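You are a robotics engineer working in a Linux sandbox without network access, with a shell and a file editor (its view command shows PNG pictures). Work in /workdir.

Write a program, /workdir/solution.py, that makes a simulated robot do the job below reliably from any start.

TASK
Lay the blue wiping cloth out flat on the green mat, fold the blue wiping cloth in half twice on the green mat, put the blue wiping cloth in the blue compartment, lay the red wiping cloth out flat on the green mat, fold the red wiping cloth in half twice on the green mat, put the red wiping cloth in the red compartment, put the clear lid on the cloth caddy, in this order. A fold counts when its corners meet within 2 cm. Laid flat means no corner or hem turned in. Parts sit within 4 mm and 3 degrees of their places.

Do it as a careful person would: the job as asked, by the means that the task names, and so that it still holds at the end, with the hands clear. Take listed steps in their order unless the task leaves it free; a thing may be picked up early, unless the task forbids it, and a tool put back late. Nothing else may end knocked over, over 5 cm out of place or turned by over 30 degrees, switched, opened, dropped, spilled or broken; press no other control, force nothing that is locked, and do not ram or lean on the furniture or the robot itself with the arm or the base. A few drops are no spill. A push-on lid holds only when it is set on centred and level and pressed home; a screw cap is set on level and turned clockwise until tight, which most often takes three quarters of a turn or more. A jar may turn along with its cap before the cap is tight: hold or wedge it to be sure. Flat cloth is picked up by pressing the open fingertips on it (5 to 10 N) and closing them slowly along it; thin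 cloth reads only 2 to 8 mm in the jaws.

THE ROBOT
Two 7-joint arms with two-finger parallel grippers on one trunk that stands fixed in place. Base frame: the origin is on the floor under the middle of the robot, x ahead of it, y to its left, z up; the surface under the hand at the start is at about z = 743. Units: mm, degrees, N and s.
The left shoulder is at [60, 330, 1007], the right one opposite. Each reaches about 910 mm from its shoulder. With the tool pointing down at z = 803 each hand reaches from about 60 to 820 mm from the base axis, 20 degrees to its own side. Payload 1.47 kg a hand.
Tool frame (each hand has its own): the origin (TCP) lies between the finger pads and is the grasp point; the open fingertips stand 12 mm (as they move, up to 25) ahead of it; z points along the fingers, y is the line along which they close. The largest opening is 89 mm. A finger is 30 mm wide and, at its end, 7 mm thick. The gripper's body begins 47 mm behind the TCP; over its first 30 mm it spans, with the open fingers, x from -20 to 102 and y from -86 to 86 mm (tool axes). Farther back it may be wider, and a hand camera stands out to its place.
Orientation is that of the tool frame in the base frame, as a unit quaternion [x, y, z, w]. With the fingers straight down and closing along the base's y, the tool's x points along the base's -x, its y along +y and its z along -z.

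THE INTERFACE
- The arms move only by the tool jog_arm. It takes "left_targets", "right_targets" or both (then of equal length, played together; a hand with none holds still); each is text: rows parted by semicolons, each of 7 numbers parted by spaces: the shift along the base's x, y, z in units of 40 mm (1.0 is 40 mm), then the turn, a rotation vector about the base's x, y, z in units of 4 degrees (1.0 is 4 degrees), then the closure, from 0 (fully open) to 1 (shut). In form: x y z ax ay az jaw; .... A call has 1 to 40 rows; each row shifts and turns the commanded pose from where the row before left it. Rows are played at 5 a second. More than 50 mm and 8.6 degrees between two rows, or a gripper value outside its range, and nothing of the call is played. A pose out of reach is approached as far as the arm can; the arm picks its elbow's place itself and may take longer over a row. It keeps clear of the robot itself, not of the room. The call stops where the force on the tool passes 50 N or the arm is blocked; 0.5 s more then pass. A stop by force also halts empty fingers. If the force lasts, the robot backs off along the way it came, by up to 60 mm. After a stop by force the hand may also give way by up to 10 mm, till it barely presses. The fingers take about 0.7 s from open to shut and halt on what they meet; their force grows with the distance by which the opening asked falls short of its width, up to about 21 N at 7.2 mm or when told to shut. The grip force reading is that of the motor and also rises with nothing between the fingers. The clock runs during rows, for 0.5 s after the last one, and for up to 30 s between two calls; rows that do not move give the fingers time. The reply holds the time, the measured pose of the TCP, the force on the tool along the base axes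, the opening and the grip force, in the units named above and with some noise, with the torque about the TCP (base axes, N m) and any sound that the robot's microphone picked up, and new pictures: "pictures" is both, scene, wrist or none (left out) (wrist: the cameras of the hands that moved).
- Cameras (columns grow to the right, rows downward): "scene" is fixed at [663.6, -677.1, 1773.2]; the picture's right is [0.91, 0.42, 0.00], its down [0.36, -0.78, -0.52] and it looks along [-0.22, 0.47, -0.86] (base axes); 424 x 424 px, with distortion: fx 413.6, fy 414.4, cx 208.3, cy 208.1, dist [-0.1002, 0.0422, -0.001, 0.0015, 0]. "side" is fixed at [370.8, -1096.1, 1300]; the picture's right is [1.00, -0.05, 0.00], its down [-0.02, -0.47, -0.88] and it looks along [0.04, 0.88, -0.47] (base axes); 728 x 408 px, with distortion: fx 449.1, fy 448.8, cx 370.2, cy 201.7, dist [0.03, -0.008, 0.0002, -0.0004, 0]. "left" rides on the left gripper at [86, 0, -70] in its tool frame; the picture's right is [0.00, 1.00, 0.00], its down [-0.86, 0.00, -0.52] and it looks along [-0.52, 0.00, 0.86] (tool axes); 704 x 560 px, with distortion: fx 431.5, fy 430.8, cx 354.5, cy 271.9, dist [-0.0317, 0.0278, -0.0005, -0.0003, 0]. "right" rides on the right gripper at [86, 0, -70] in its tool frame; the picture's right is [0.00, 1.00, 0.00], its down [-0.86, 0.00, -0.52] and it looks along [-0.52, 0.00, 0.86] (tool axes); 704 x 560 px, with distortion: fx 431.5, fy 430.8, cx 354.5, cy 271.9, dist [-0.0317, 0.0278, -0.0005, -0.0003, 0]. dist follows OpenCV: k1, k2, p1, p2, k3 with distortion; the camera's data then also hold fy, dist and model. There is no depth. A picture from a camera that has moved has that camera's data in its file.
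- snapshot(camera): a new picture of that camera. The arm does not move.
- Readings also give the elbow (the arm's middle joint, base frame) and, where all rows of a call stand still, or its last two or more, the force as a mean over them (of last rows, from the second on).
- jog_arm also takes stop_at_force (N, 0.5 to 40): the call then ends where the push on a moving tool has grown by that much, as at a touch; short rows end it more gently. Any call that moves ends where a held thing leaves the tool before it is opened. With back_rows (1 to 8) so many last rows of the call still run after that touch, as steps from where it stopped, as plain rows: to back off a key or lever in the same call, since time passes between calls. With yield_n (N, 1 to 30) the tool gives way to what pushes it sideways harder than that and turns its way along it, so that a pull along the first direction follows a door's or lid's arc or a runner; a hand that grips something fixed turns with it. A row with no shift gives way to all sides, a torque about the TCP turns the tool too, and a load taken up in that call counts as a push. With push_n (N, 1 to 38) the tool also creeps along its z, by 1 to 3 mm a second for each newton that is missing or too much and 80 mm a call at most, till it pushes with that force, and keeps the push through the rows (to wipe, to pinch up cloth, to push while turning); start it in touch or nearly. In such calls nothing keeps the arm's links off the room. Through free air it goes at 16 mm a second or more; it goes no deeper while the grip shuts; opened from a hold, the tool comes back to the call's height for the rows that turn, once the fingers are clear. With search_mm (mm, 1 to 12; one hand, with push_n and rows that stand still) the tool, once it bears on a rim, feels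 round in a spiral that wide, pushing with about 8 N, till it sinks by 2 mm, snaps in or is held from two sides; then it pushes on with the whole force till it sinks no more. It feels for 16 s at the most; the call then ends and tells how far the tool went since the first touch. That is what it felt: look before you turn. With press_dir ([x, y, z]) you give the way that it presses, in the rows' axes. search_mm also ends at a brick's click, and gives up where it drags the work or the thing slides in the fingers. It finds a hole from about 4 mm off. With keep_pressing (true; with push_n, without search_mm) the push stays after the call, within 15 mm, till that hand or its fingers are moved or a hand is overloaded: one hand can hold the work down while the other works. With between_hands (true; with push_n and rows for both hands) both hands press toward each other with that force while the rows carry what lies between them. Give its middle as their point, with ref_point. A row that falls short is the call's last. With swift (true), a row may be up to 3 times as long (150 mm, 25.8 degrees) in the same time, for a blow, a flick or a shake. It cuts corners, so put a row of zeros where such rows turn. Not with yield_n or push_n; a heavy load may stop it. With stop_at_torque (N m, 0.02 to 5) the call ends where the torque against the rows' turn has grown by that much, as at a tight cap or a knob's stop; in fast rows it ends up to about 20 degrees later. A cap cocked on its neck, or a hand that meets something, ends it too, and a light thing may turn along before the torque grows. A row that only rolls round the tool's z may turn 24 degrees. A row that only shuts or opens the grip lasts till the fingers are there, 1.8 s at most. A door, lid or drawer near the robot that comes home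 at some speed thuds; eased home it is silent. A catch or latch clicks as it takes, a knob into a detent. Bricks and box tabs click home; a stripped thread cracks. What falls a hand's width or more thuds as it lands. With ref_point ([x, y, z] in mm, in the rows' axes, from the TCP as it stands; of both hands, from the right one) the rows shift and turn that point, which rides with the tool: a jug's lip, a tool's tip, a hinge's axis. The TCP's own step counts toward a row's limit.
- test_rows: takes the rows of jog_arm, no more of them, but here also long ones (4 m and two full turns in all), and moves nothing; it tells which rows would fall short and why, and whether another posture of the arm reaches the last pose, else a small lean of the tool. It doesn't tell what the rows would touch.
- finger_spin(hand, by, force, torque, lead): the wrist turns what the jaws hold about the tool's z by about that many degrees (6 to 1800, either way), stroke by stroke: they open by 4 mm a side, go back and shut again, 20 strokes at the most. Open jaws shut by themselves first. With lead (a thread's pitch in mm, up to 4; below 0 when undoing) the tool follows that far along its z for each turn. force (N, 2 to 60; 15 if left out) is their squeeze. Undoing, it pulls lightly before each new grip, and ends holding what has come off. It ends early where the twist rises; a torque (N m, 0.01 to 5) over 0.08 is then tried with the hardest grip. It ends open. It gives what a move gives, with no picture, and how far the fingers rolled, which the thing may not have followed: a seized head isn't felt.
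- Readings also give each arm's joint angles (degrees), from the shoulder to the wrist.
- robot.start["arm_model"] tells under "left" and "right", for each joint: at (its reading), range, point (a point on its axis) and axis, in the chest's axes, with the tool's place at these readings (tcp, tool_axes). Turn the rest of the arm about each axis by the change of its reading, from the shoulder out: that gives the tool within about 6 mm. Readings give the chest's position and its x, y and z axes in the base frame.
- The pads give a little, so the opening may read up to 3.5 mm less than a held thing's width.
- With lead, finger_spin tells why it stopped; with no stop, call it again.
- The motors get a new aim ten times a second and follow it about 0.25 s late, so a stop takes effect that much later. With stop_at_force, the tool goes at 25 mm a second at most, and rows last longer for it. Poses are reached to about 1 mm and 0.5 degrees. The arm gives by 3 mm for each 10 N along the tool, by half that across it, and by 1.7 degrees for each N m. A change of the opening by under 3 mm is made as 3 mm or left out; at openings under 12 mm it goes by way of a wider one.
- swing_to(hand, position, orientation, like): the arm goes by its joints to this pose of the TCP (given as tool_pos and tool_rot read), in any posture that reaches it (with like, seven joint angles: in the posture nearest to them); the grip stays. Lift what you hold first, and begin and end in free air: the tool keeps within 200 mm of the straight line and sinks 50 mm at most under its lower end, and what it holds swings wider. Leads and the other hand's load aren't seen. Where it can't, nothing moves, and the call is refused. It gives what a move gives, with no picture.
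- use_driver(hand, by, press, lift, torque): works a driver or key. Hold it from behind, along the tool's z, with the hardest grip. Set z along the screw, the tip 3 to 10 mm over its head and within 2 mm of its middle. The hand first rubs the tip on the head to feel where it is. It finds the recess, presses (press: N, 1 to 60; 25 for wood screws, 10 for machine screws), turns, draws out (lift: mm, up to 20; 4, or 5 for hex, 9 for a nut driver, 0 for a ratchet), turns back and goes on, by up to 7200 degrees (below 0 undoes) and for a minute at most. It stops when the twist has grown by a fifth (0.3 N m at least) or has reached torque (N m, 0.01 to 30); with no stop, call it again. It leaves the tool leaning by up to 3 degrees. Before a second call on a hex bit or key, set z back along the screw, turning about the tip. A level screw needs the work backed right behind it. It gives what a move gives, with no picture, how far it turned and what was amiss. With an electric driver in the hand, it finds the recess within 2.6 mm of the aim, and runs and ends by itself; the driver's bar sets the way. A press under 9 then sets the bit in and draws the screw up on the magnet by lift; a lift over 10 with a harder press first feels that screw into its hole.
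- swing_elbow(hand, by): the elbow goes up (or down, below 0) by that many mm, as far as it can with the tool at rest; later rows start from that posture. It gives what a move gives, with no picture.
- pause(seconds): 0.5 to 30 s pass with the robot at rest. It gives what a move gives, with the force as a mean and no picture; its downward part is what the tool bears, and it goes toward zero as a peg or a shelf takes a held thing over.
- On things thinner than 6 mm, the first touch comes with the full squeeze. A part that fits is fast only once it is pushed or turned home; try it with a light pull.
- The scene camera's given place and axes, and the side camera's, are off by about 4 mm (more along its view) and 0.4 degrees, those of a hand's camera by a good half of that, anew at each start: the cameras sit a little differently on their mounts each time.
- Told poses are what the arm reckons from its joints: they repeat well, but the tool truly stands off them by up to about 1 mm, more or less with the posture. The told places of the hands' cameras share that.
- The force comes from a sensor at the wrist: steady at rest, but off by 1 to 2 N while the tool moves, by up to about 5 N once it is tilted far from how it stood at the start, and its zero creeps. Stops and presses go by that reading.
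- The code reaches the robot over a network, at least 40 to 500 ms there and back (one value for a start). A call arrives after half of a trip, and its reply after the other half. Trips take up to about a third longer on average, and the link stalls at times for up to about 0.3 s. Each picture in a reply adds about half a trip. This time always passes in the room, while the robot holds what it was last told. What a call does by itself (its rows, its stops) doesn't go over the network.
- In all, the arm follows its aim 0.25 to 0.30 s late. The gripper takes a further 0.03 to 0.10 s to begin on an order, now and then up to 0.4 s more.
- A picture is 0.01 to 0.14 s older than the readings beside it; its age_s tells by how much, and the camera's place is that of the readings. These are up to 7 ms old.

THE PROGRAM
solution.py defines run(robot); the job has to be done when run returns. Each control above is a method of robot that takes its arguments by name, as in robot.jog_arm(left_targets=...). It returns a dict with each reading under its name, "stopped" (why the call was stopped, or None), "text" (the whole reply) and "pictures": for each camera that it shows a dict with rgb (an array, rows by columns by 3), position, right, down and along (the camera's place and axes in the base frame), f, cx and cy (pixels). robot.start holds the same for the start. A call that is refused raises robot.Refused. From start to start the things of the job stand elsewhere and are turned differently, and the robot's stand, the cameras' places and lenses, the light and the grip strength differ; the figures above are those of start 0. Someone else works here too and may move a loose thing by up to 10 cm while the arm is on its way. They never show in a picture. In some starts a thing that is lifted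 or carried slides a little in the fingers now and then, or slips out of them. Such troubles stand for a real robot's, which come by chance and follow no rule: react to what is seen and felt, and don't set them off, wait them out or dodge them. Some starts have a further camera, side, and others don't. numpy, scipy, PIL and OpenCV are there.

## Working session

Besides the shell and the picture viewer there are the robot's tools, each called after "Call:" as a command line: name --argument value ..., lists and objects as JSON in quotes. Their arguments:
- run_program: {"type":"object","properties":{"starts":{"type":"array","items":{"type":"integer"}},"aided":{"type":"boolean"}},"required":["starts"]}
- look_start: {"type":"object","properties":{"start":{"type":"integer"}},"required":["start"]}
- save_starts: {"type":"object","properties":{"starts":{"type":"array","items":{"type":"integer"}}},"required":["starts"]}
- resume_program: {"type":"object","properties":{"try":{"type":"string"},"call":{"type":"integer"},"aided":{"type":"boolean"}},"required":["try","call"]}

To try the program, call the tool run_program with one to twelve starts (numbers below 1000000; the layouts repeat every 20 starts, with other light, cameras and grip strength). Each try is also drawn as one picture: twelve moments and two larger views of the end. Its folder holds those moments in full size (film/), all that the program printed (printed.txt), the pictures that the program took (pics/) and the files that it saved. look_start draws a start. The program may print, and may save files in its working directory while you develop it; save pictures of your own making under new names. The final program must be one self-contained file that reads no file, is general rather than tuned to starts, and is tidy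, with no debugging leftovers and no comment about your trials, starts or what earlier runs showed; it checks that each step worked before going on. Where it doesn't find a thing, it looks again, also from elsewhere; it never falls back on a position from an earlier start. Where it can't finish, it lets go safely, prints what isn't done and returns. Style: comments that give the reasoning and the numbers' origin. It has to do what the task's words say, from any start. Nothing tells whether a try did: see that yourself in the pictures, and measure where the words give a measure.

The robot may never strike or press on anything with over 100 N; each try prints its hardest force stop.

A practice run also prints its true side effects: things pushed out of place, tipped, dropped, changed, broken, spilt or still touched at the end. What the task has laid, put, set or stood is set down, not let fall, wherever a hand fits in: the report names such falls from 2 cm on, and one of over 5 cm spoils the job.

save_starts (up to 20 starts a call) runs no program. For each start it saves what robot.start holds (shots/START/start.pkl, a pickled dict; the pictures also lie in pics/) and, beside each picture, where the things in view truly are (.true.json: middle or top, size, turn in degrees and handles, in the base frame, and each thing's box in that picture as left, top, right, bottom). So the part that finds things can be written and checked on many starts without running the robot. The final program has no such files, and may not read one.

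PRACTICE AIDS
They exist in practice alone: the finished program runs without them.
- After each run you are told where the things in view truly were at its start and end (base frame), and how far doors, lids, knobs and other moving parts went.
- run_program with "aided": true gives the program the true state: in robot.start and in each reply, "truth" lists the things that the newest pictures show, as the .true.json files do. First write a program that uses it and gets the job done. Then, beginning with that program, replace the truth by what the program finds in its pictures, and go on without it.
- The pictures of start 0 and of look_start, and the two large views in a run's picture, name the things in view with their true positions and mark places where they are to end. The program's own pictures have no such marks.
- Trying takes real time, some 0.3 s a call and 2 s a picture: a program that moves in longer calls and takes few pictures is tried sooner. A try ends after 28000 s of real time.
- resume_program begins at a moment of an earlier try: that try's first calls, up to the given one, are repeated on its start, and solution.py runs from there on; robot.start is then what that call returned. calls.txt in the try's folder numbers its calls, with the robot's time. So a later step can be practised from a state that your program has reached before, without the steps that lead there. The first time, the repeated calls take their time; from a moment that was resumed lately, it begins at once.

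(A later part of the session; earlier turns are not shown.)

```bash
cd /workdir; python3 -c "
import pickle, json, numpy as np, cv2
ims=[]
for s in range(20):
    d=pickle.load(open(f'shots/{s}/start.pkl','rb'))
    print(s, list(d['pictures']), d['left_tool_pos'], d['right_tool_pos'], d['chest position'], d['pictures']['scene']['position'], d['pictures']['scene']['rgb'].shape, d['pictures']['left']['rgb'].shape)
    t=json.load(open(f'shots/{s}/pics/000_scene.true.json'))
    print('   ',json.dumps(t)[:1500])
    im=cv2.resize(d['pictures']['scene']['rgb'][:,:,::-1],(400,400)).copy()
    cv2.putText(im,str(s),(5,25),0,0.9,(0,255,255),2)
    ims.append(im)
for k in range(2):
    cv2.imwrite(f'ov{k}.png',np.vstack([np.hstack(ims[k*10+i*5:k*10+i*5+5]) for i in range(2)]))
"
```

```text
0 ['scene', 'right', 'left', 'side'] [403.5, 226.7, 1037.2] [384.5, -75.5, 1083.5] [-0.2, -0.1, 1007.0] [ 663.6 -677.1 1773.2] (424, 424, 3) (560, 704, 3)
    {"time_s": 0.0, "things": [{"name": "blue wiping cloth", "centre": [359.0, 297.0, 758.0], "corners": [[330.0, 194.0, 744.0], [455.0, 228.0, 745.0], [356.0, 387.0, 746.0], [318.0, 390.0, 741.0]], "top_z": 799.0, "own_corners": [[318.0, 390.0, 741.0], [330.0, 300.0, 741.0], [330.0, 194.0, 744.0], [427.0, 345.0, 742.0]], "lies_open": 0.29, "box": [232, 84, 276, 135]}, {"name": "green mat", "top": [439.0, 45.0, 743.0], "size": [350.0, 380.0], "yaw": -90.0}, {"name": "blue compartment", "top": [343.0, -260.0, 744.0], "size": [176.0, 176.0], "yaw": -90.0}, {"name": "red wiping cloth", "centre": [624.0, 358.0, 760.0], "corners": [[641.0, 262.0, 743.0], [708.0, 406.0, 759.0], [680.0, 435.0, 741.0], [543.0, 354.0, 753.0]], "top_z": 797.0, "own_corners": [[542.0, 401.0, 756.0], [606.0, 356.0, 743.0], [594.0, 309.0, 741.0], [680.0, 435.0, 741.0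]], "lies_open": 0.25, "box": [309, 99, 362, 144]}, {"name": "red compartment", "top": [524.0, -260.0, 744.0], "size": [176.0, 176.0], "yaw": -90.0}, {"name": "clear lid", "centre": [522.0, -513.0, 758.0], "size": [184.0, 366.0, 37.0], "yaw": -87.0, "tilt": 0, "foot_top_z": [740.0, 777.0], "box": [104, 292, 273, 423]}, {"name": "cloth caddy", "centre": [434.0, -260.0, 765.0], "size": [184.0, 366.0, 50.0], "yaw": -90.0, "tilt": 0, "foot_top_z": [740.0, 790.0], "box": [124, 195, 277, 311]}]}
1 ['scene', 'right', 'left', 'side'] [410.8, 213.2, 1088.8] [448.8, -112.6, 1016.0] [-0.2, 0.0, 1007.1] [ 703.6  714.9 1575.1] (424, 424, 3) (560, 704, 3)
    {"time_s": 0.0, "things": [{"name": "blue wiping cloth", "centre": [406.0, 331.0, 759.0], "corners": [[478.0, 252.0, 756.0], [446.0, 414.0, 746.0], [367.0, 391.0, 760.0], [347.0, 243.0, 741.0]], "top_z": 798.0, "own_corners": [[426.0, 430.0, 741.0], [394.0, 341.0, 741.0], [334.0, 267.0, 741.0], [490.0, 344.0, 743.0]], "lies_open": 0.27, "box": [206, 242, 268, 308]}, {"name": "green mat", "top": [489.0, 45.0, 743.0], "size": [350.0, 380.0], "yaw": -90.0}, {"name": "blue compartment", "top": [393.0, -260.0, 744.0], "size": [176.0, 176.0], "yaw": -90.0}, {"name": "red wiping cloth", "centre": [675.0, 355.0, 761.0], "corners": [[704.0, 262.0, 746.0], [766.0, 402.0, 764.0], [619.0, 426.0, 758.0], [599.0, 378.0, 744.0]], "top_z": 801.0, "own_corners": [[596.0, 407.0, 753.0], [653.0, 348.0, 742.0], [639.0, 307.0, 741.0], [724.0, 436.0, 741.0]], "lies_open": 0.23, "box": [119, 297, 190, 363]}, {"name": "red compartment", "top": [574.0, -260.0, 744.0], "size": [176.0, 176.0], "yaw": -90.0}, {"name": "clear lid", "centre": [556.0, -461.0, 758.0], "size": [184.0, 366.0, 37.0], "yaw": -90.0, "tilt": 0, "foot_top_z": [740.0, 777.0], "box": [60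, 108, 157, 158]}, {"name": "cloth caddy", "centre": [484.0, -260.0, 765.0], "size": [184.0, 366.0, 50.0], "yaw": -90.0, "tilt": 0, "foot_top_z": [740.0, 790.0], "box": [86, 120, 199, 187]}]}
2 ['scene', 'right', 'left', 'side'] [392.7, 244.7, 1043.4] [440.9, -141.1, 1019.0] [0.1, -0.1, 1007.0] [  563.5 -1178.4  1798.4] (424, 424, 3) (560, 704, 3)
    {"time_s": 0.0, "things": [{"name": "blue wiping cloth", "centre": [317.0, 279.0, 758.0], "corners": [[338.0, 171.0, 755.0], [418.0, 328.0, 742.0], [283.0, 380.0, 743.0], [276.0, 185.0, 744.0]], "top_z": 793.0, "own_corners": [[283.0, 380.0, 743.0], [291.0, 293.0, 741.0], [276.0, 185.0, 744.0], [418.0, 328.0, 742.0]], "lies_open": 0.3, "box": [197, 132, 244, 169]}, {"name": "green mat", "top": [439.0, 45.0, 743.0], "size": [350.0, 380.0], "yaw": -90.0}, {"name": "blue compartment", "top": [343.0, -260.0, 744.0], "size": [176.0, 176.0], "yaw": -90.0}, {"name": "red wiping cloth", "centre": [605.0, 362.0, 760.0], "corners": [[608.0, 271.0, 741.0], [715.0, 351.0, 754.0], [673.0, 443.0, 741.0], [521.0, 426.0, 745.0]], "top_z": 797.0, "own_corners": [[525.0, 429.0, 749.0], [582.0, 366.0, 741.0], [586.0, 322.0, 747.0], [673.0, 443.0, 741.0]], "lies_open": 0.28, "box": [273, 128, 325, 162]}, {"name": "red compartment", "top": [524.0, -260.0, 744.0], "size": [176.0, 176.0], "yaw": -90.0}, {"name": "clear lid", "centre": [533.0, -492.0, 758.0], "size": [184.0, 366.0, 37.0], "yaw": -95.0, "tilt": 0, "foot_top_z": [740.0, 777.0], "box": [165, 294, 324, 390]}, {"name": "cloth caddy", "centre": [434.0, -260.0, 765.0], "size": [184.0, 366.0, 50.0], "yaw": -90.0, "tilt": 0, "foot_top_z": [740.0, 790.0], "box": [150, 223, 290, 300]}]}
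3 ['scene', 'right', 'left', 'side'] [438.4, 147.6, 1066.4] [422.2, -189.9, 1032.2] [-0.0, -0.0, 1006.9] [  612.3 -1109.1  1962.1] (424, 424, 3) (560, 704, 3)
    {"time_s": 0.0, "things": [{"name": "blue wiping cloth", "centre": [280.0, 179.0, 758.0], "corners": [[289.0, 72.0, 753.0], [388.0, 184.0, 743.0], [286.0, 290.0, 741.0], [214.0, 115.0, 741.0]], "top_z": 795.0, "own_corners": [[286.0, 290.0, 741.0], [258.0, 182.0, 741.0], [214.0, 115.0, 741.0], [388.0, 184.0, 743.0]], "lies_open": 0.3, "box": [185, 135, 236, 168]}, {"name": "green mat", "top": [439.0, -55.0, 743.0], "size": [350.0, 380.0], "yaw": -90.0}, {"name": "blue compartment", "top": [343.0, -360.0, 744.0], "size": [176.0, 176.0], "yaw": -90.0}, {"name": "red wiping cloth", "centre": [579.0, 225.0, 759.0], "corners": [[615.0, 125.0, 741.0], [670.0, 298.0, 753.0], [604.0, 341.0, 741.0], [477.0, 246.0, 757.0]], "top_z": 798.0, "own_corners": [[477.0, 246.0, 757.0], [551.0, 223.0, 741.0], [566.0, 167.0, 746.0], [604.0, 341.0, 741.0]], "lies_open": 0.32, "box": [263, 135, 316, 174]}, {"name": "red compartment", "top": [524.0, -360.0, 744.0], "size": [176.0, 176.0], "yaw": -90.0}, {"name": "clear lid", "centre": [418.0, -594.0, 758.0], "size": [184.0, 366.0, 37.0], "yaw": -91.0, "tilt": 0, "foot_top_z": [740.0, 777.0], "box": [110, 300, 259, 395]}, {"name": "cloth caddy", "centre": [434.0, -360.0, 765.0], "size": [184.0, 366.0, 50.0], "yaw": -90.0, "tilt": 0, "foot_top_z": [740.0, 790.0], "box": [144, 231, 280, 316]}]}
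4 ['scene', 'right', 'left', 'side'] [456.7, 336.3, 1058.5] [388.5, -49.1, 1085.3] [0.1, 0.0, 1006.9] [  534.2 -1206.2  1682. ] (424, 424, 3) (560, 704, 3)
    {"time_s": 0.0, "things": [{"name": "blue wiping cloth", "centre": [440.0, 383.0, 759.0], "corners": [[504.0, 300.0, 750.0], [521.0, 397.0, 745.0], [444.0, 487.0, 741.0], [377.0, 302.0, 750.0]], "top_z": 794.0, "own_corners": [[444.0, 487.0, 741.0], [427.0, 390.0, 741.0], [369.0, 328.0, 743.0], [533.0, 374.0, 741.0]], "lies_open": 0.27, "box": [188, 126, 235, 160]}, {"name": "green mat", "top": [539.0, 145.0, 743.0], "size": [350.0, 380.0], "yaw": -90.0}, {"name": "blue compartment", "top": [443.0, -160.0, 744.0], "size": [176.0, 176.0], "yaw": -90.0}, {"name": "red wiping cloth", "centre": [751.0, 495.0, 757.0], "corners": [[844.0, 410.0, 741.0], [816.0, 598.0, 744.0], [742.0, 634.0, 741.0], [664.0, 463.0, 755.0]], "top_z": 796.0, "own_corners": [[664.0, 463.0, 755.0], [734.0, 455.0, 741.0], [844.0, 410.0, 741.0], [742.0, 634.0, 741.0]], "lies_open": 0.35, "box": [270, 116, 322, 147]}, {"name": "red compartment", "top": [624.0, -160.0, 744.0], "size": [176.0, 176.0], "yaw": -90.0}, {"name": "clear lid", "centre": [584.0, -417.0, 758.0], "size": [184.0, 366.0, 37.0], "yaw": -86.0, "tilt": 0, "foot_top_z": [740.0, 777.0], "box": [169, 293, 337, 357]}, {"name": "cloth caddy", "centre": [534.0, -160.0, 765.0], "size": [184.0, 366.0, 50.0], "yaw": -90.0, "tilt": 0, "foot_top_z": [740.0, 790.0], "box": [160, 213, 305, 277]}]}
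5 ['scene', 'right', 'left', 'side'] [443.5, 134.3, 1055.5] [597.4, -290.8, 1006.1] [-0.0, 0.1, 1006.9] [ 525.  1013.2 1677.1] (424, 424, 3) (560, 704, 3)
    {"time_s": 0.0, "things": [{"name": "blue wiping cloth", "centre": [346.0, 195.0, 759.0], "corners": [[429.0, 124.0, 756.0], [440.0, 225.0, 741.0], [327.0, 291.0, 742.0], [300.0, 109.0, 755.0]], "top_z": 795.0, "own_corners": [[327.0, 291.0, 742.0], [310.0, 200.0, 741.0], [291.0, 136.0, 754.0], [440.0, 225.0, 741.0]], "lies_open": 0.27, "box": [175, 239, 244, 301]}, {"name": "green mat", "top": [439.0, -55.0, 743.0], "size": [350.0, 380.0], "yaw": -90.0}, {"name": "blue compartment", "top": [343.0, -360.0, 744.0], "size": [176.0, 176.0], "yaw": -90.0}, {"name": "red wiping cloth", "centre": [567.0, 252.0, 757.0], "corners": [[613.0, 156.0, 753.0], [627.0, 329.0, 747.0], [548.0, 350.0, 741.0], [492.0, 242.0, 741.0]], "top_z": 787.0, "own_corners": [[482.0, 272.0, 756.0], [549.0, 259.0, 741.0], [542.0, 180.0, 754.0], [548.0, 350.0, 741.0]], "lies_open": 0.28, "box": [89, 272, 164, 338]}, {"name": "red compartment", "top": [524.0, -360.0, 744.0], "size": [176.0, 176.0], "yaw": -90.0}, {"name": "clear lid", "centre": [407.0, -617.0, 758.0], "size": [184.0, 366.0, 37.0], "yaw": -91.0, "tilt": 0, "foot_top_z": [740.0, 777.0], "box": [102, 87, 206, 123]}, {"name": "cloth caddy", "centre": [434.0, -360.0, 765.0], "size": [184.0, 366.0, 50.0], "yaw": -90.0, "tilt": 0, "foot_top_z": [740.0, 790.0], "box": [94, 113, 216, 170]}]}
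6 ['scene', 'right', 'left', 'side'] [453.7, 216.8, 1039.5] [368.7, -130.7, 1082.4] [-0.0, -0.1, 1007.2] [ 662.4 -888.1 1655.6] (424, 424, 3) (560, 704, 3)
    {"time_s": 0.0, "things": [{"name": "blue wiping cloth", "centre": [380.0, 222.0, 761.0], "corners": [[368.0, 124.0, 756.0], [489.0, 216.0, 741.0], [375.0, 323.0, 742.0], [310.0, 164.0, 744.0]], "top_z": 801.0, "own_corners": [[375.0, 323.0, 742.0], [357.0, 235.0, 741.0], [310.0, 164.0, 744.0], [489.0, 216.0, 741.0]], "lies_open": 0.28, "box": [203, 129, 252, 167]}, {"name": "green mat", "top": [489.0, -5.0, 743.0], "size": [350.0, 380.0], "yaw": -90.0}, {"name": "blue compartment", "top": [393.0, -310.0, 744.0], "size": [176.0, 176.0], "yaw": -90.0}, {"name": "red wiping cloth", "centre": [665.0, 290.0, 759.0], "corners": [[702.0, 212.0, 744.0], [739.0, 349.0, 767.0], [594.0, 344.0, 754.0], [630.0, 219.0, 745.0]], "top_z": 792.0, "own_corners": [[588.0, 335.0, 760.0], [605.0, 293.0, 741.0], [630.0, 219.0, 745.0], [706.0, 367.0, 741.0]], "lies_open": 0.24, "box": [280, 136, 325, 171]}, {"name": "red compartment", "top": [574.0, -310.0, 744.0], "size": [176.0, 176.0], "yaw": -90.0}, {"name": "clear lid", "centre": [481.0, -561.0, 758.0], "size": [184.0, 366.0, 37.0], "yaw": -88.0, "tilt": 0, "foot_top_z": [740.0, 777.0], "box": [90, 298, 255, 410]}, {"name": "cloth caddy", "centre": [484.0, -310.0, 765.0], "size": [184.0, 366.0, 50.0], "yaw": -90.0, "tilt": 0, "foot_top_z": [740.0, 790.0], "box": [134, 221, 279, 316]}]}
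7 ['scene', 'right', 'left', 'side'] [416.5, 202.6, 1020.8] [456.6, -75.4, 998.6] [0.1, 0.0, 1006.9] [  382.6 -1298.8  1694.5] (424, 424, 3) (560, 704, 3)
    {"time_s": 0.0, "things": [{"name": "blue wiping cloth", "centre": [336.0, 349.0, 760.0], "corners": [[325.0, 245.0, 752.0], [446.0, 354.0, 743.0], [332.0, 459.0, 741.0], [278.0, 393.0, 757.0]], "top_z": 798.0, "own_corners": [[332.0, 459.0, 741.0], [321.0, 357.0, 741.0], [281.0, 287.0, 741.0], [446.0, 354.0, 743.0]], "lies_open": 0.29, "box": [189, 105, 235, 140]}, {"name": "green mat", "top": [439.0, 45.0, 743.0], "size": [350.0, 380.0], "yaw": -90.0}, {"name": "blue compartment", "top": [343.0, -260.0, 744.0], "size": [176.0, 176.0], "yaw": -90.0}, {"name": "red wiping cloth", "centre": [640.0, 343.0, 760.0], "corners": [[565.0, 315.0, 741.0], [710.0, 276.0, 745.0], [704.0, 432.0, 744.0], [561.0, 382.0, 744.0]], "top_z": 796.0, "own_corners": [[547.0, 361.0, 747.0], [606.0, 327.0, 741.0], [631.0, 277.0, 756.0], [641.0, 456.0, 741.0]], "lies_open": 0.26, "box": [262, 112, 310, 137]}, {"name": "red compartment", "top": [524.0, -260.0, 744.0], "size": [176.0, 176.0], "yaw": -90.0}, {"name": "clear lid", "centre": [463.0, -496.0, 758.0], "size": [184.0, 366.0, 37.0], "yaw": -100.0, "tilt": 0, "foot_top_z": [740.0, 777.0], "box": [165, 267, 329, 350]}, {"name": "cloth caddy", "centre": [434.0, -260.0, 765.0], "size": [184.0, 366.0, 50.0], "yaw": -90.0, "tilt": 0, "foot_top_z": [740.0, 790.0], "box": [165, 204, 309, 264]}]}
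8 ['scene', 'right', 'left', 'side'] [388.1, 251.8, 1091.3] [459.4, -55.2, 996.5] [0.0, 0.2, 1006.9] [ 660.3  847.  1460.4] (424, 424, 3) (560, 704, 3)
    {"time_s": 0.0, "things": [{"name": "blue wiping cloth", "centre": [274.0, 417.0, 759.0], "corners": [[245.0, 309.0, 747.0], [368.0, 432.0, 745.0], [290.0, 527.0, 752.0], [213.0, 426.0, 741.0]], "top_z": 794.0, "own_corners": [[286.0, 525.0, 741.0], [253.0, 416.0, 741.0], [206.0, 345.0, 741.0], [368.0, 432.0, 745.0]], "lies_open": 0.29, "box": [233, 242, 302, 314]}, {"name": "green mat", "top": [439.0, 95.0, 743.0], "size": [350.0, 380.0], "yaw": -90.0}, {"name": "blue compartment", "top": [343.0, -210.0, 744.0], "size": [176.0, 176.0], "yaw": -90.0}, {"name": "red wiping cloth", "centre": [597.0, 417.0, 758.0], "corners": [[620.0, 323.0, 741.0], [695.0, 473.0, 749.0], [634.0, 527.0, 741.0], [507.0, 458.0, 748.0]], "top_z": 792.0, "own_corners": [[507.0, 458.0, 748.0], [578.0, 415.0, 741.0], [562.0, 361.0, 757.0], [634.0, 527.0, 741.0]], "lies_open": 0.28, "box": [110, 295, 195, 379]}, {"name": "red compartment", "top": [524.0, -210.0, 744.0], "size": [176.0, 176.0], "yaw": -90.0}, {"name": "clear lid", "centre": [416.0, -436.0, 758.0], "size": [184.0, 366.0, 37.0], "yaw": -85.0, "tilt": 0, "foot_top_z": [740.0, 777.0], "box": [72, 109, 176, 148]}, {"name": "cloth caddy", "centre": [434.0, -210.0, 765.0], "size": [184.0, 366.0, 50.0], "yaw": -90.0, "tilt": 0, "foot_top_z": [740.0, 790.0], "box": [77, 127, 194, 190]}]}
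9 ['scene', 'right', 'left', 'side'] [450.0, 262.2, 1028.2] [413.0, -209.0, 1062.3] [0.1, 0.2, 1007.0] [ 715.5 -839.8 1690.9] (424, 424, 3) (560, 704, 3)
    {"time_s": 0.0, "things": [{"name": "blue wiping cloth", "centre": [399.0, 304.0, 759.0], "corners": [[408.0, 212.0, 762.0], [498.0, 325.0, 744.0], [400.0, 412.0, 741.0], [348.0, 275.0, 758.0]], "top_z": 798.0, "own_corners": [[400.0, 412.0, 741.0], [376.0, 311.0, 741.0], [351.0, 237.0, 741.0], [498.0, 325.0, 744.0]], "lies_open": 0.27, "box": [229, 114, 273, 152]}, {"name": "green mat", "top": [489.0, -5.0, 743.0], "size": [350.0, 380.0], "yaw": -90.0}, {"name": "blue compartment", "top": [393.0, -310.0, 744.0], "size": [176.0, 176.0], "yaw": -90.0}, {"name": "red wiping cloth", "centre": [669.0, 304.0, 760.0], "corners": [[690.0, 203.0, 747.0], [767.0, 346.0, 765.0], [706.0, 395.0, 741.0], [582.0, 307.0, 742.0]], "top_z": 794.0, "own_corners": [[585.0, 366.0, 759.0], [635.0, 308.0, 741.0], [641.0, 241.0, 754.0], [706.0, 395.0, 741.0]], "lies_open": 0.28, "box": [293, 134, 346, 172]}, {"name": "red compartment", "top": [574.0, -310.0, 744.0], "size": [176.0, 176.0], "yaw": -90.0}, {"name": "clear lid", "centre": [491.0, -554.0, 758.0], "size": [184.0, 366.0, 37.0], "yaw": -83.0, "tilt": 0, "foot_top_z": [740.0, 777.0], "box": [87, 296, 250, 405]}, {"name": "cloth caddy", "centre": [484.0, -310.0, 765.0], "size": [184.0, 366.0, 50.0], "yaw": -90.0, "tilt": 0, "foot_top_z": [740.0, 790.0], "box": [131, 218, 278, 320]}]}
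< truncated 9 characters >e', 'right', 'left', 'side'] [451.1, 271.1, 999.9] [448.2, -114.1, 1025.9] [0.1, -0.1, 1007.0] [ 525.5 -989.5 1497.3] (424, 424, 3) (560, 704, 3)
    {"time_s": 0.0, "things": [{"name": "blue wiping cloth", "centre": [311.0, 320.0, 757.0], "corners": [[316.0, 215.0, 744.0], [418.0, 326.0, 743.0], [320.0, 428.0, 741.0], [241.0, 261.0, 759.0]], "top_z": 794.0, "own_corners": [[320.0, 428.0, 741.0], [300.0, 332.0, 741.0], [241.0, 261.0, 759.0], [418.0, 326.0, 743.0]], "lies_open": 0.3, "box": [205, 119, 254, 154]}, {"name": "green mat", "top": [439.0, 45.0, 743.0], "size": [350.0, 380.0], "yaw": -90.0}, {"name": "blue compartment", "top": [343.0, -260.0, 744.0], "size": [176.0, 176.0], "yaw": -90.0}, {"name": "red wiping cloth", "centre": [644.0, 337.0, 759.0], "corners": [[669.0, 240.0, 743.0], [736.0, 403.0, 754.0], [675.0, 451.0, 741.0], [559.0, 333.0, 742.0]], "top_z": 793.0, "own_corners": [[559.0, 356.0, 755.0], [622.0, 344.0, 741.0], [608.0, 284.0, 764.0], [675.0, 451.0, 741.0]], "lies_open": 0.29, "box": [294, 130, 344, 162]}, {"name": "red compartment", "top": [524.0, -260.0, 744.0], "size": [176.0, 176.0], "yaw": -90.0}, {"name": "clear lid", "centre": [430.0, -496.0, 758.0], "size": [184.0, 366.0, 37.0], "yaw": -82.0, "tilt": 0, "foot_top_z": [740.0, 777.0], "box": [121, 292, 306, 374]}, {"name": "cloth caddy", "centre": [434.0, -260.0, 765.0], "size": [184.0, 366.0, 50.0], "yaw": -90.0, "tilt": 0, "foot_top_z": [740.0, 790.0], "box": [154, 210, 310, 294]}]}
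11 ['scene', 'right', 'left', 'side'] [392.3, 246.7, 1091.3] [527.7, -86.5, 986.5] [-0.2, -0.0, 1007.0] [ 519.   752.7 1579.5] (424, 424, 3) (560, 704, 3)
    {"time_s": 0.0, "things": [{"name": "blue wiping cloth", "centre": [379.0, 371.0, 758.0], "corners": [[405.0, 234.0, 754.0], [463.0, 410.0, 743.0], [341.0, 481.0, 747.0], [311.0, 365.0, 747.0]], "top_z": 795.0, "own_corners": [[341.0, 481.0, 747.0], [337.0, 370.0, 741.0], [363.0, 247.0, 741.0], [463.0, 410.0, 743.0]], "lies_open": 0.3, "box": [173, 260, 244, 342]}, {"name": "green mat", "top": [439.0, 45.0, 743.0], "size": [350.0, 380.0], "yaw": -90.0}, {"name": "blue compartment", "top": [343.0, -260.0, 744.0], "size": [176.0, 176.0], "yaw": -90.0}, {"name": "red wiping cloth", "centre": [605.0, 366.0, 761.0], "corners": [[650.0, 278.0, 743.0], [687.0, 433.0, 764.0], [541.0, 423.0, 746.0], [537.0, 355.0, 751.0]], "top_z": 798.0, "own_corners": [[526.0, 390.0, 753.0], [572.0, 359.0, 741.0], [576.0, 305.0, 756.0], [637.0, 462.0, 741.0]], "lies_open": 0.24, "box": [90, 300, 162, 372]}, {"name": "red compartment", "top": [524.0, -260.0, 744.0], "size": [176.0, 176.0], "yaw": -90.0}, {"name": "clear lid", "centre": [423.0, -494.0, 758.0], "size": [184.0, 366.0, 37.0], "yaw": -99.0, "tilt": 0, "foot_top_z": [740.0, 777.0], "box": [88, 100, 166, 135]}, {"name": "cloth caddy", "centre": [434.0, -260.0, 765.0], "size": [184.0, 366.0, 50.0], "yaw": -90.0, "tilt": 0, "foot_top_z": [740.0, 790.0], "box": [87, 122, 178, 181]}]}
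12 ['scene', 'right', 'left', 'side'] [463.0, 468.1, 1039.4] [463.2, -7.8, 1026.9] [-0.0, 0.0, 1007.1] [ 287.4  882.5 2051. ] (424, 424, 3) (560, 704, 3)
    {"time_s": 0.0, "things": [{"name": "blue wiping cloth", "centre": [376.0, 362.0, 759.0], "corners": [[399.0, 237.0, 756.0], [462.0, 399.0, 741.0], [345.0, 463.0, 741.0], [309.0, 364.0, 741.0]], "top_z": 797.0, "own_corners": [[345.0, 463.0, 741.0], [335.0, 367.0, 741.0], [344.0, 269.0, 744.0], [462.0, 399.0, 741.0]], "lies_open": 0.3, "box": [171, 258, 230, 339]}, {"name": "green mat", "top": [439.0, 145.0, 743.0], "size": [350.0, 380.0], "yaw": -90.0}, {"name": "blue compartment", "top": [344.0, -160.0, 744.0], "size": [176.0, 176.0], "yaw": -90.0}, {"name": "red wiping cloth", "centre": [606.0, 490.0, 761.0], "corners": [[646.0, 417.0, 761.0], [642.0, 595.0, 758.0], [568.0, 596.0, 741.0], [514.0, 470.0, 746.0]], "top_z": 796.0, "own_corners": [[511.0, 478.0, 768.0], [571.0, 473.0, 741.0], [582.0, 427.0, 772.0], [568.0, 596.0, 741.0]], "lies_open": 0.26, "box": [82, 300, 146, 374]}, {"name": "red compartment", "top": [525.0, -160.0, 744.0], "size": [176.0, 176.0], "yaw": -90.0}, {"name": "clear lid", "centre": [500.0, -418.0, 758.0], "size": [184.0, 366.0, 37.0], "yaw": -88.0, "tilt": 0, "foot_top_z": [740.0, 777.0], "box": [153, 65, 264, 113]}, {"name": "cloth caddy", "centre": [434.0, -160.0, 765.0], "size": [184.0, 366.0, 50.0], "yaw": -90.0, "tilt": 0, "foot_top_z": [740.0, 790.0], "box": [153, 110, 277, 176]}]}
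13 ['scene', 'right', 'left', 'side'] [380.6, 263.4, 1062.2] [455.6, -80.4, 1026.8] [0.1, 0.0, 1006.9] [  599.6 -1287.   1646.2] (424, 424, 3) (560, 704, 3)
    {"time_s": 0.0, "things": [{"name": "blue wiping cloth", "centre": [333.0, 325.0, 760.0], "corners": [[318.0, 223.0, 747.0], [427.0, 272.0, 748.0], [346.0, 407.0, 747.0], [280.0, 390.0, 741.0]], "top_z": 797.0, "own_corners": [[310.0, 419.0, 741.0], [305.0, 341.0, 741.0], [290.0, 253.0, 752.0], [418.0, 352.0, 741.0]], "lies_open": 0.27, "box": [209, 138, 252, 172]}, {"name": "green mat", "top": [439.0, 45.0, 743.0], "size": [350.0, 380.0], "yaw": -90.0}, {"name": "blue compartment", "top": [343.0, -260.0, 744.0], "size": [176.0, 176.0], "yaw": -90.0}, {"name": "red wiping cloth", "centre": [623.0, 329.0, 759.0], "corners": [[633.0, 222.0, 745.0], [720.0, 383.0, 756.0], [660.0, 434.0, 741.0], [547.0, 347.0, 742.0]], "top_z": 793.0, "own_corners": [[552.0, 368.0, 750.0], [603.0, 338.0, 741.0], [581.0, 277.0, 758.0], [660.0, 434.0, 741.0]], "lies_open": 0.29, "box": [286, 147, 336, 181]}, {"name": "red compartment", "top": [524.0, -260.0, 744.0], "size": [176.0, 176.0], "yaw": -90.0}, {"name": "clear lid", "centre": [474.0, -488.0, 758.0], "size": [184.0, 366.0, 37.0], "yaw": -97.0, "tilt": 0, "foot_top_z": [740.0, 777.0], "box": [135, 287, 311, 384]}, {"name": "cloth caddy", "centre": [434.0, -260.0, 765.0], "size": [184.0, 366.0, 50.0], "yaw": -90.0, "tilt": 0, "foot_top_z": [740.0, 790.0], "box": [149, 224, 299, 301]}]}
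14 ['scene', 'right', 'left', 'side'] [362.5, 148.6, 1085.1] [375.6, -110.7, 1085.5] [0.0, -0.1, 1007.0] [ 670.  -907.4 2091. ] (424, 424, 3) (560, 704, 3)
    {"time_s": 0.0, "things": [{"name": "blue wiping cloth", "centre": [375.0, 321.0, 758.0], "corners": [[352.0, 212.0, 748.0], [462.0, 256.0, 747.0], [391.0, 407.0, 749.0], [320.0, 375.0, 758.0]], "top_z": 791.0, "own_corners": [[356.0, 419.0, 743.0], [332.0, 329.0, 741.0], [325.0, 242.0, 741.0], [456.0, 350.0, 741.0]], "lies_open": 0.27, "box": [222, 108, 261, 149]}, {"name": "green mat", "top": [439.0, -5.0, 743.0], "size": [350.0, 380.0], "yaw": -90.0}, {"name": "blue compartment", "top": [343.0, -310.0, 744.0], "size": [176.0, 176.0], "yaw": -90.0}, {"name": "red wiping cloth", "centre": [627.0, 303.0, 760.0], "corners": [[677.0, 219.0, 760.0], [717.0, 359.0, 749.0], [636.0, 404.0, 741.0], [530.0, 333.0, 746.0]], "top_z": 802.0, "own_corners": [[535.0, 335.0, 751.0], [612.0, 301.0, 742.0], [619.0, 247.0, 761.0], [636.0, 404.0, 741.0]], "lies_open": 0.26, "box": [278, 129, 327, 167]}, {"name": "red compartment", "top": [524.0, -310.0, 744.0], "size": [176.0, 176.0], "yaw": -90.0}, {"name": "clear lid", "centre": [523.0, -559.0, 758.0], "size": [184.0, 366.0, 37.0], "yaw": -83.0, "tilt": 0, "foot_top_z": [740.0, 777.0], "box": [131, 307, 265, 393]}, {"name": "cloth caddy", "centre": [434.0, -310.0, 765.0], "size": [184.0, 366.0, 50.0], "yaw": -90.0, "tilt": 0, "foot_top_z": [740.0, 790.0], "box": [136, 223, 262, 310]}]}
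15 ['scene', 'right', 'left', 'side'] [465.1, 359.5, 1030.5] [387.9, -52.1, 1052.5] [-0.1, 0.0, 1006.9] [ 145.1 -882.8 1539.9] (424, 424, 3) (560, 704, 3)
    {"time_s": 0.0, "things": [{"name": "blue wiping cloth", "centre": [325.0, 379.0, 758.0], "corners": [[409.0, 279.0, 752.0], [403.0, 447.0, 744.0], [262.0, 475.0, 741.0], [270.0, 351.0, 764.0]], "top_z": 800.0, "own_corners": [[262.0, 475.0, 741.0], [302.0, 383.0, 741.0], [345.0, 272.0, 741.0], [403.0, 447.0, 744.0]], "lies_open": 0.32, "box": [100, 116, 153, 149]}, {"name": "green mat", "top": [489.0, 95.0, 743.0], "size": [350.0, 380.0], "yaw": -90.0}, {"name": "blue compartment", "top": [394.0, -210.0, 744.0], "size": [176.0, 176.0], "yaw": -90.0}, {"name": "red wiping cloth", "centre": [627.0, 399.0, 760.0], "corners": [[654.0, 306.0, 742.0], [713.0, 464.0, 763.0], [569.0, 461.0, 765.0], [546.0, 399.0, 741.0]], "top_z": 796.0, "own_corners": [[541.0, 434.0, 758.0], [605.0, 409.0, 741.0], [594.0, 339.0, 741.0], [683.0, 490.0, 741.0]], "lies_open": 0.25, "box": [183, 97, 214, 126]}, {"name": "red compartment", "top": [575.0, -210.0, 744.0], "size": [176.0, 176.0], "yaw": -90.0}, {"name": "clear lid", "centre": [525.0, -470.0, 758.0], "size": [184.0, 366.0, 37.0], "yaw": -90.0, "tilt": 0, "foot_top_z": [740.0, 777.0], "box": [204, 248, 375, 360]}, {"name": "cloth caddy", "centre": [484.0, -210.0, 765.0], "size": [184.0, 366.0, 50.0], "yaw": -90.0, "tilt": 0, "foot_top_z": [740.0, 790.0], "box": [154, 182, 304, 275]}]}
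16 ['scene', 'right', 'left', 'side'] [378.6, 266.1, 1062.4] [381.2, -89.1, 1064.9] [0.1, -0.2, 1006.9] [ 695.   527.4 1793.2] (424, 424, 3) (560, 704, 3)
    {"time_s": 0.0, "things": [{"name": "blue wiping cloth", "centre": [390.0, 420.0, 757.0], "corners": [[460.0, 339.0, 753.0], [464.0, 494.0, 743.0], [317.0, 509.0, 741.0], [340.0, 396.0, 749.0]], "top_z": 792.0, "own_corners": [[317.0, 509.0, 741.0], [359.0, 420.0, 741.0], [389.0, 344.0, 741.0], [464.0, 494.0, 743.0]], "lies_open": 0.29, "box": [245, 263, 312, 318]}, {"name": "green mat", "top": [489.0, 95.0, 743.0], "size": [350.0, 380.0], "yaw": -90.0}, {"name": "blue compartment", "top": [394.0, -210.0, 744.0], "size": [176.0, 176.0], "yaw": -90.0}, {"name": "red wiping cloth", "centre": [712.0, 400.0, 761.0], "corners": [[756.0, 320.0, 744.0], [780.0, 484.0, 768.0], [735.0, 514.0, 741.0], [634.0, 378.0, 750.0]], "top_z": 792.0, "own_corners": [[623.0, 394.0, 752.0], [681.0, 401.0, 741.0], [689.0, 332.0, 744.0], [735.0, 514.0, 741.0]], "lies_open": 0.24, "box": [160, 302, 213, 366]}, {"name": "red compartment", "top": [575.0, -210.0, 744.0], "size": [176.0, 176.0], "yaw": -90.0}, {"name": "clear lid", "centre": [560.0, -444.0, 758.0], "size": [184.0, 366.0, 37.0], "yaw": 82.0, "tilt": 0, "foot_top_z": [740.0, 777.0], "box": [87, 89, 181, 144]}, {"name": "cloth caddy", "centre": [484.0, -210.0, 765.0], "size": [184.0, 366.0, 50.0], "yaw": -90.0, "tilt": 0, "foot_top_z": [740.0, 790.0], "box": [118, 110, 225, 187]}]}
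17 ['scene', 'right', 'left', 'side'] [475.0, 402.8, 1015.1] [385.2, -68.8, 1063.4] [-0.1, 0.1, 1006.9] [  288.6 -1253.1  1672.6] (424, 424, 3) (560, 704, 3)
    {"time_s": 0.0, "things": [{"name": "blue wiping cloth", "centre": [405.0, 321.0, 760.0], "corners": [[433.0, 227.0, 753.0], [509.0, 347.0, 741.0], [373.0, 414.0, 741.0], [357.0, 247.0, 753.0]], "top_z": 797.0, "own_corners": [[373.0, 414.0, 741.0], [381.0, 323.0, 741.0], [357.0, 247.0, 753.0], [505.0, 359.0, 742.0]], "lies_open": 0.28, "box": [171, 128, 223, 161]}, {"name": "green mat", "top": [489.0, 95.0, 743.0], "size": [350.0, 380.0], "yaw": -90.0}, {"name": "blue compartment", "top": [394.0, -210.0, 744.0], "size": [176.0, 176.0], "yaw": -90.0}, {"name": "red wiping cloth", "centre": [690.0, 369.0, 758.0], "corners": [[738.0, 284.0, 752.0], [768.0, 436.0, 763.0], [619.0, 419.0, 758.0], [612.0, 356.0, 741.0]], "top_z": 792.0, "own_corners": [[601.0, 394.0, 756.0], [668.0, 355.0, 741.0], [662.0, 307.0, 744.0], [713.0, 466.0, 741.0]], "lies_open": 0.24, "box": [243, 121, 288, 148]}, {"name": "red compartment", "top": [575.0, -210.0, 744.0], "size": [176.0, 176.0], "yaw": -90.0}, {"name": "clear lid", "centre": [540.0, -446.0, 758.0], "size": [184.0, 366.0, 37.0], "yaw": 99.0, "tilt": 0, "foot_top_z": [740.0, 777.0], "box": [191, 267, 363, 356]}, {"name": "cloth caddy", "centre": [484.0, -210.0, 765.0], "size": [184.0, 366.0, 50.0], "yaw": -90.0, "tilt": 0, "foot_top_z": [740.0, 790.0], "box": [167, 207, 313, 275]}]}
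18 ['scene', 'right', 'left', 'side'] [413.0, 208.6, 1025.2] [425.2, -183.0, 1073.3] [-0.1, -0.1, 1006.8] [  596.  -1226.3  1808.6] (424, 424, 3) (560, 704, 3)
    {"time_s": 0.0, "things": [{"name": "blue wiping cloth", "centre": [370.0, 269.0, 760.0], "corners": [[402.0, 177.0, 750.0], [471.0, 305.0, 743.0], [350.0, 374.0, 741.0], [305.0, 274.0, 758.0]], "top_z": 797.0, "own_corners": [[350.0, 374.0, 741.0], [355.0, 271.0, 741.0], [321.0, 217.0, 741.0], [471.0, 305.0, 743.0]], "lies_open": 0.28, "box": [185, 109, 234, 141]}, {"name": "green mat", "top": [489.0, -5.0, 743.0], "size": [350.0, 380.0], "yaw": -90.0}, {"name": "blue compartment", "top": [393.0, -310.0, 744.0], "size": [176.0, 176.0], "yaw": -90.0}, {"name": "red wiping cloth", "centre": [699.0, 309.0, 760.0], "corners": [[656.0, 252.0, 748.0], [739.0, 232.0, 744.0], [759.0, 389.0, 741.0], [623.0, 377.0, 755.0]], "top_z": 795.0, "own_corners": [[618.0, 362.0, 774.0], [673.0, 319.0, 741.0], [656.0, 252.0, 748.0], [759.0, 389.0, 741.0]], "lies_open": 0.27, "box": [273, 109, 324, 143]}, {"name": "red compartment", "top": [574.0, -310.0, 744.0], "size": [176.0, 176.0], "yaw": -90.0}, {"name": "clear lid", "centre": [614.0, -548.0, 758.0], "size": [184.0, 366.0, 37.0], "yaw": -97.0, "tilt": 0, "foot_top_z": [740.0, 777.0], "box": [168, 285, 335, 385]}, {"name": "cloth caddy", "centre": [484.0, -310.0, 765.0], "size": [184.0, 366.0, 50.0], "yaw": -90.0, "tilt": 0, "foot_top_z": [740.0, 790.0], "box": [138, 209, 284, 286]}]}
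19 ['scene', 'right', 'left', 'side'] [431.4, 168.0, 995.6] [377.0, -105.7, 1065.3] [0.0, 0.1, 1007.0] [ 551.2 -849.9 1711.7] (424, 424, 3) (560, 704, 3)
    {"time_s": 0.0, "things": [{"name": "blue wiping cloth", "centre": [351.0, 221.0, 759.0], "corners": [[365.0, 131.0, 759.0], [459.0, 231.0, 742.0], [334.0, 325.0, 741.0], [297.0, 175.0, 742.0]], "top_z": 794.0, "own_corners": [[334.0, 325.0, 741.0], [318.0, 223.0, 741.0], [297.0, 175.0, 742.0], [459.0, 231.0, 742.0]], "lies_open": 0.27, "box": [201, 96, 248, 135]}, {"name": "green mat", "top": [489.0, -5.0, 743.0], "size": [350.0, 380.0], "yaw": -90.0}, {"name": "blue compartment", "top": [393.0, -310.0, 744.0], "size": [176.0, 176.0], "yaw": -90.0}, {"name": "red wiping cloth", "centre": [662.0, 308.0, 758.0], "corners": [[670.0, 208.0, 745.0], [761.0, 343.0, 751.0], [711.0, 404.0, 741.0], [583.0, 328.0, 752.0]], "top_z": 794.0, "own_corners": [[592.0, 370.0, 762.0], [645.0, 312.0, 741.0], [617.0, 254.0, 757.0], [711.0, 404.0, 741.0]], "lies_open": 0.28, "box": [285, 94, 334, 134]}, {"name": "red compartment", "top": [574.0, -310.0, 744.0], "size": [176.0, 176.0], "yaw": -90.0}, {"name": "clear lid", "centre": [492.0, -539.0, 758.0], "size": [184.0, 366.0, 37.0], "yaw": 83.0, "tilt": 0, "foot_top_z": [740.0, 777.0], "box": [128, 277, 292, 395]}, {"name": "cloth caddy", "centre": [484.0, -310.0, 765.0], "size": [184.0, 366.0, 50.0], "yaw": -90.0, "tilt": 0, "foot_top_z": [740.0, 790.0], "box": [152, 205, 298, 296]}]}
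```

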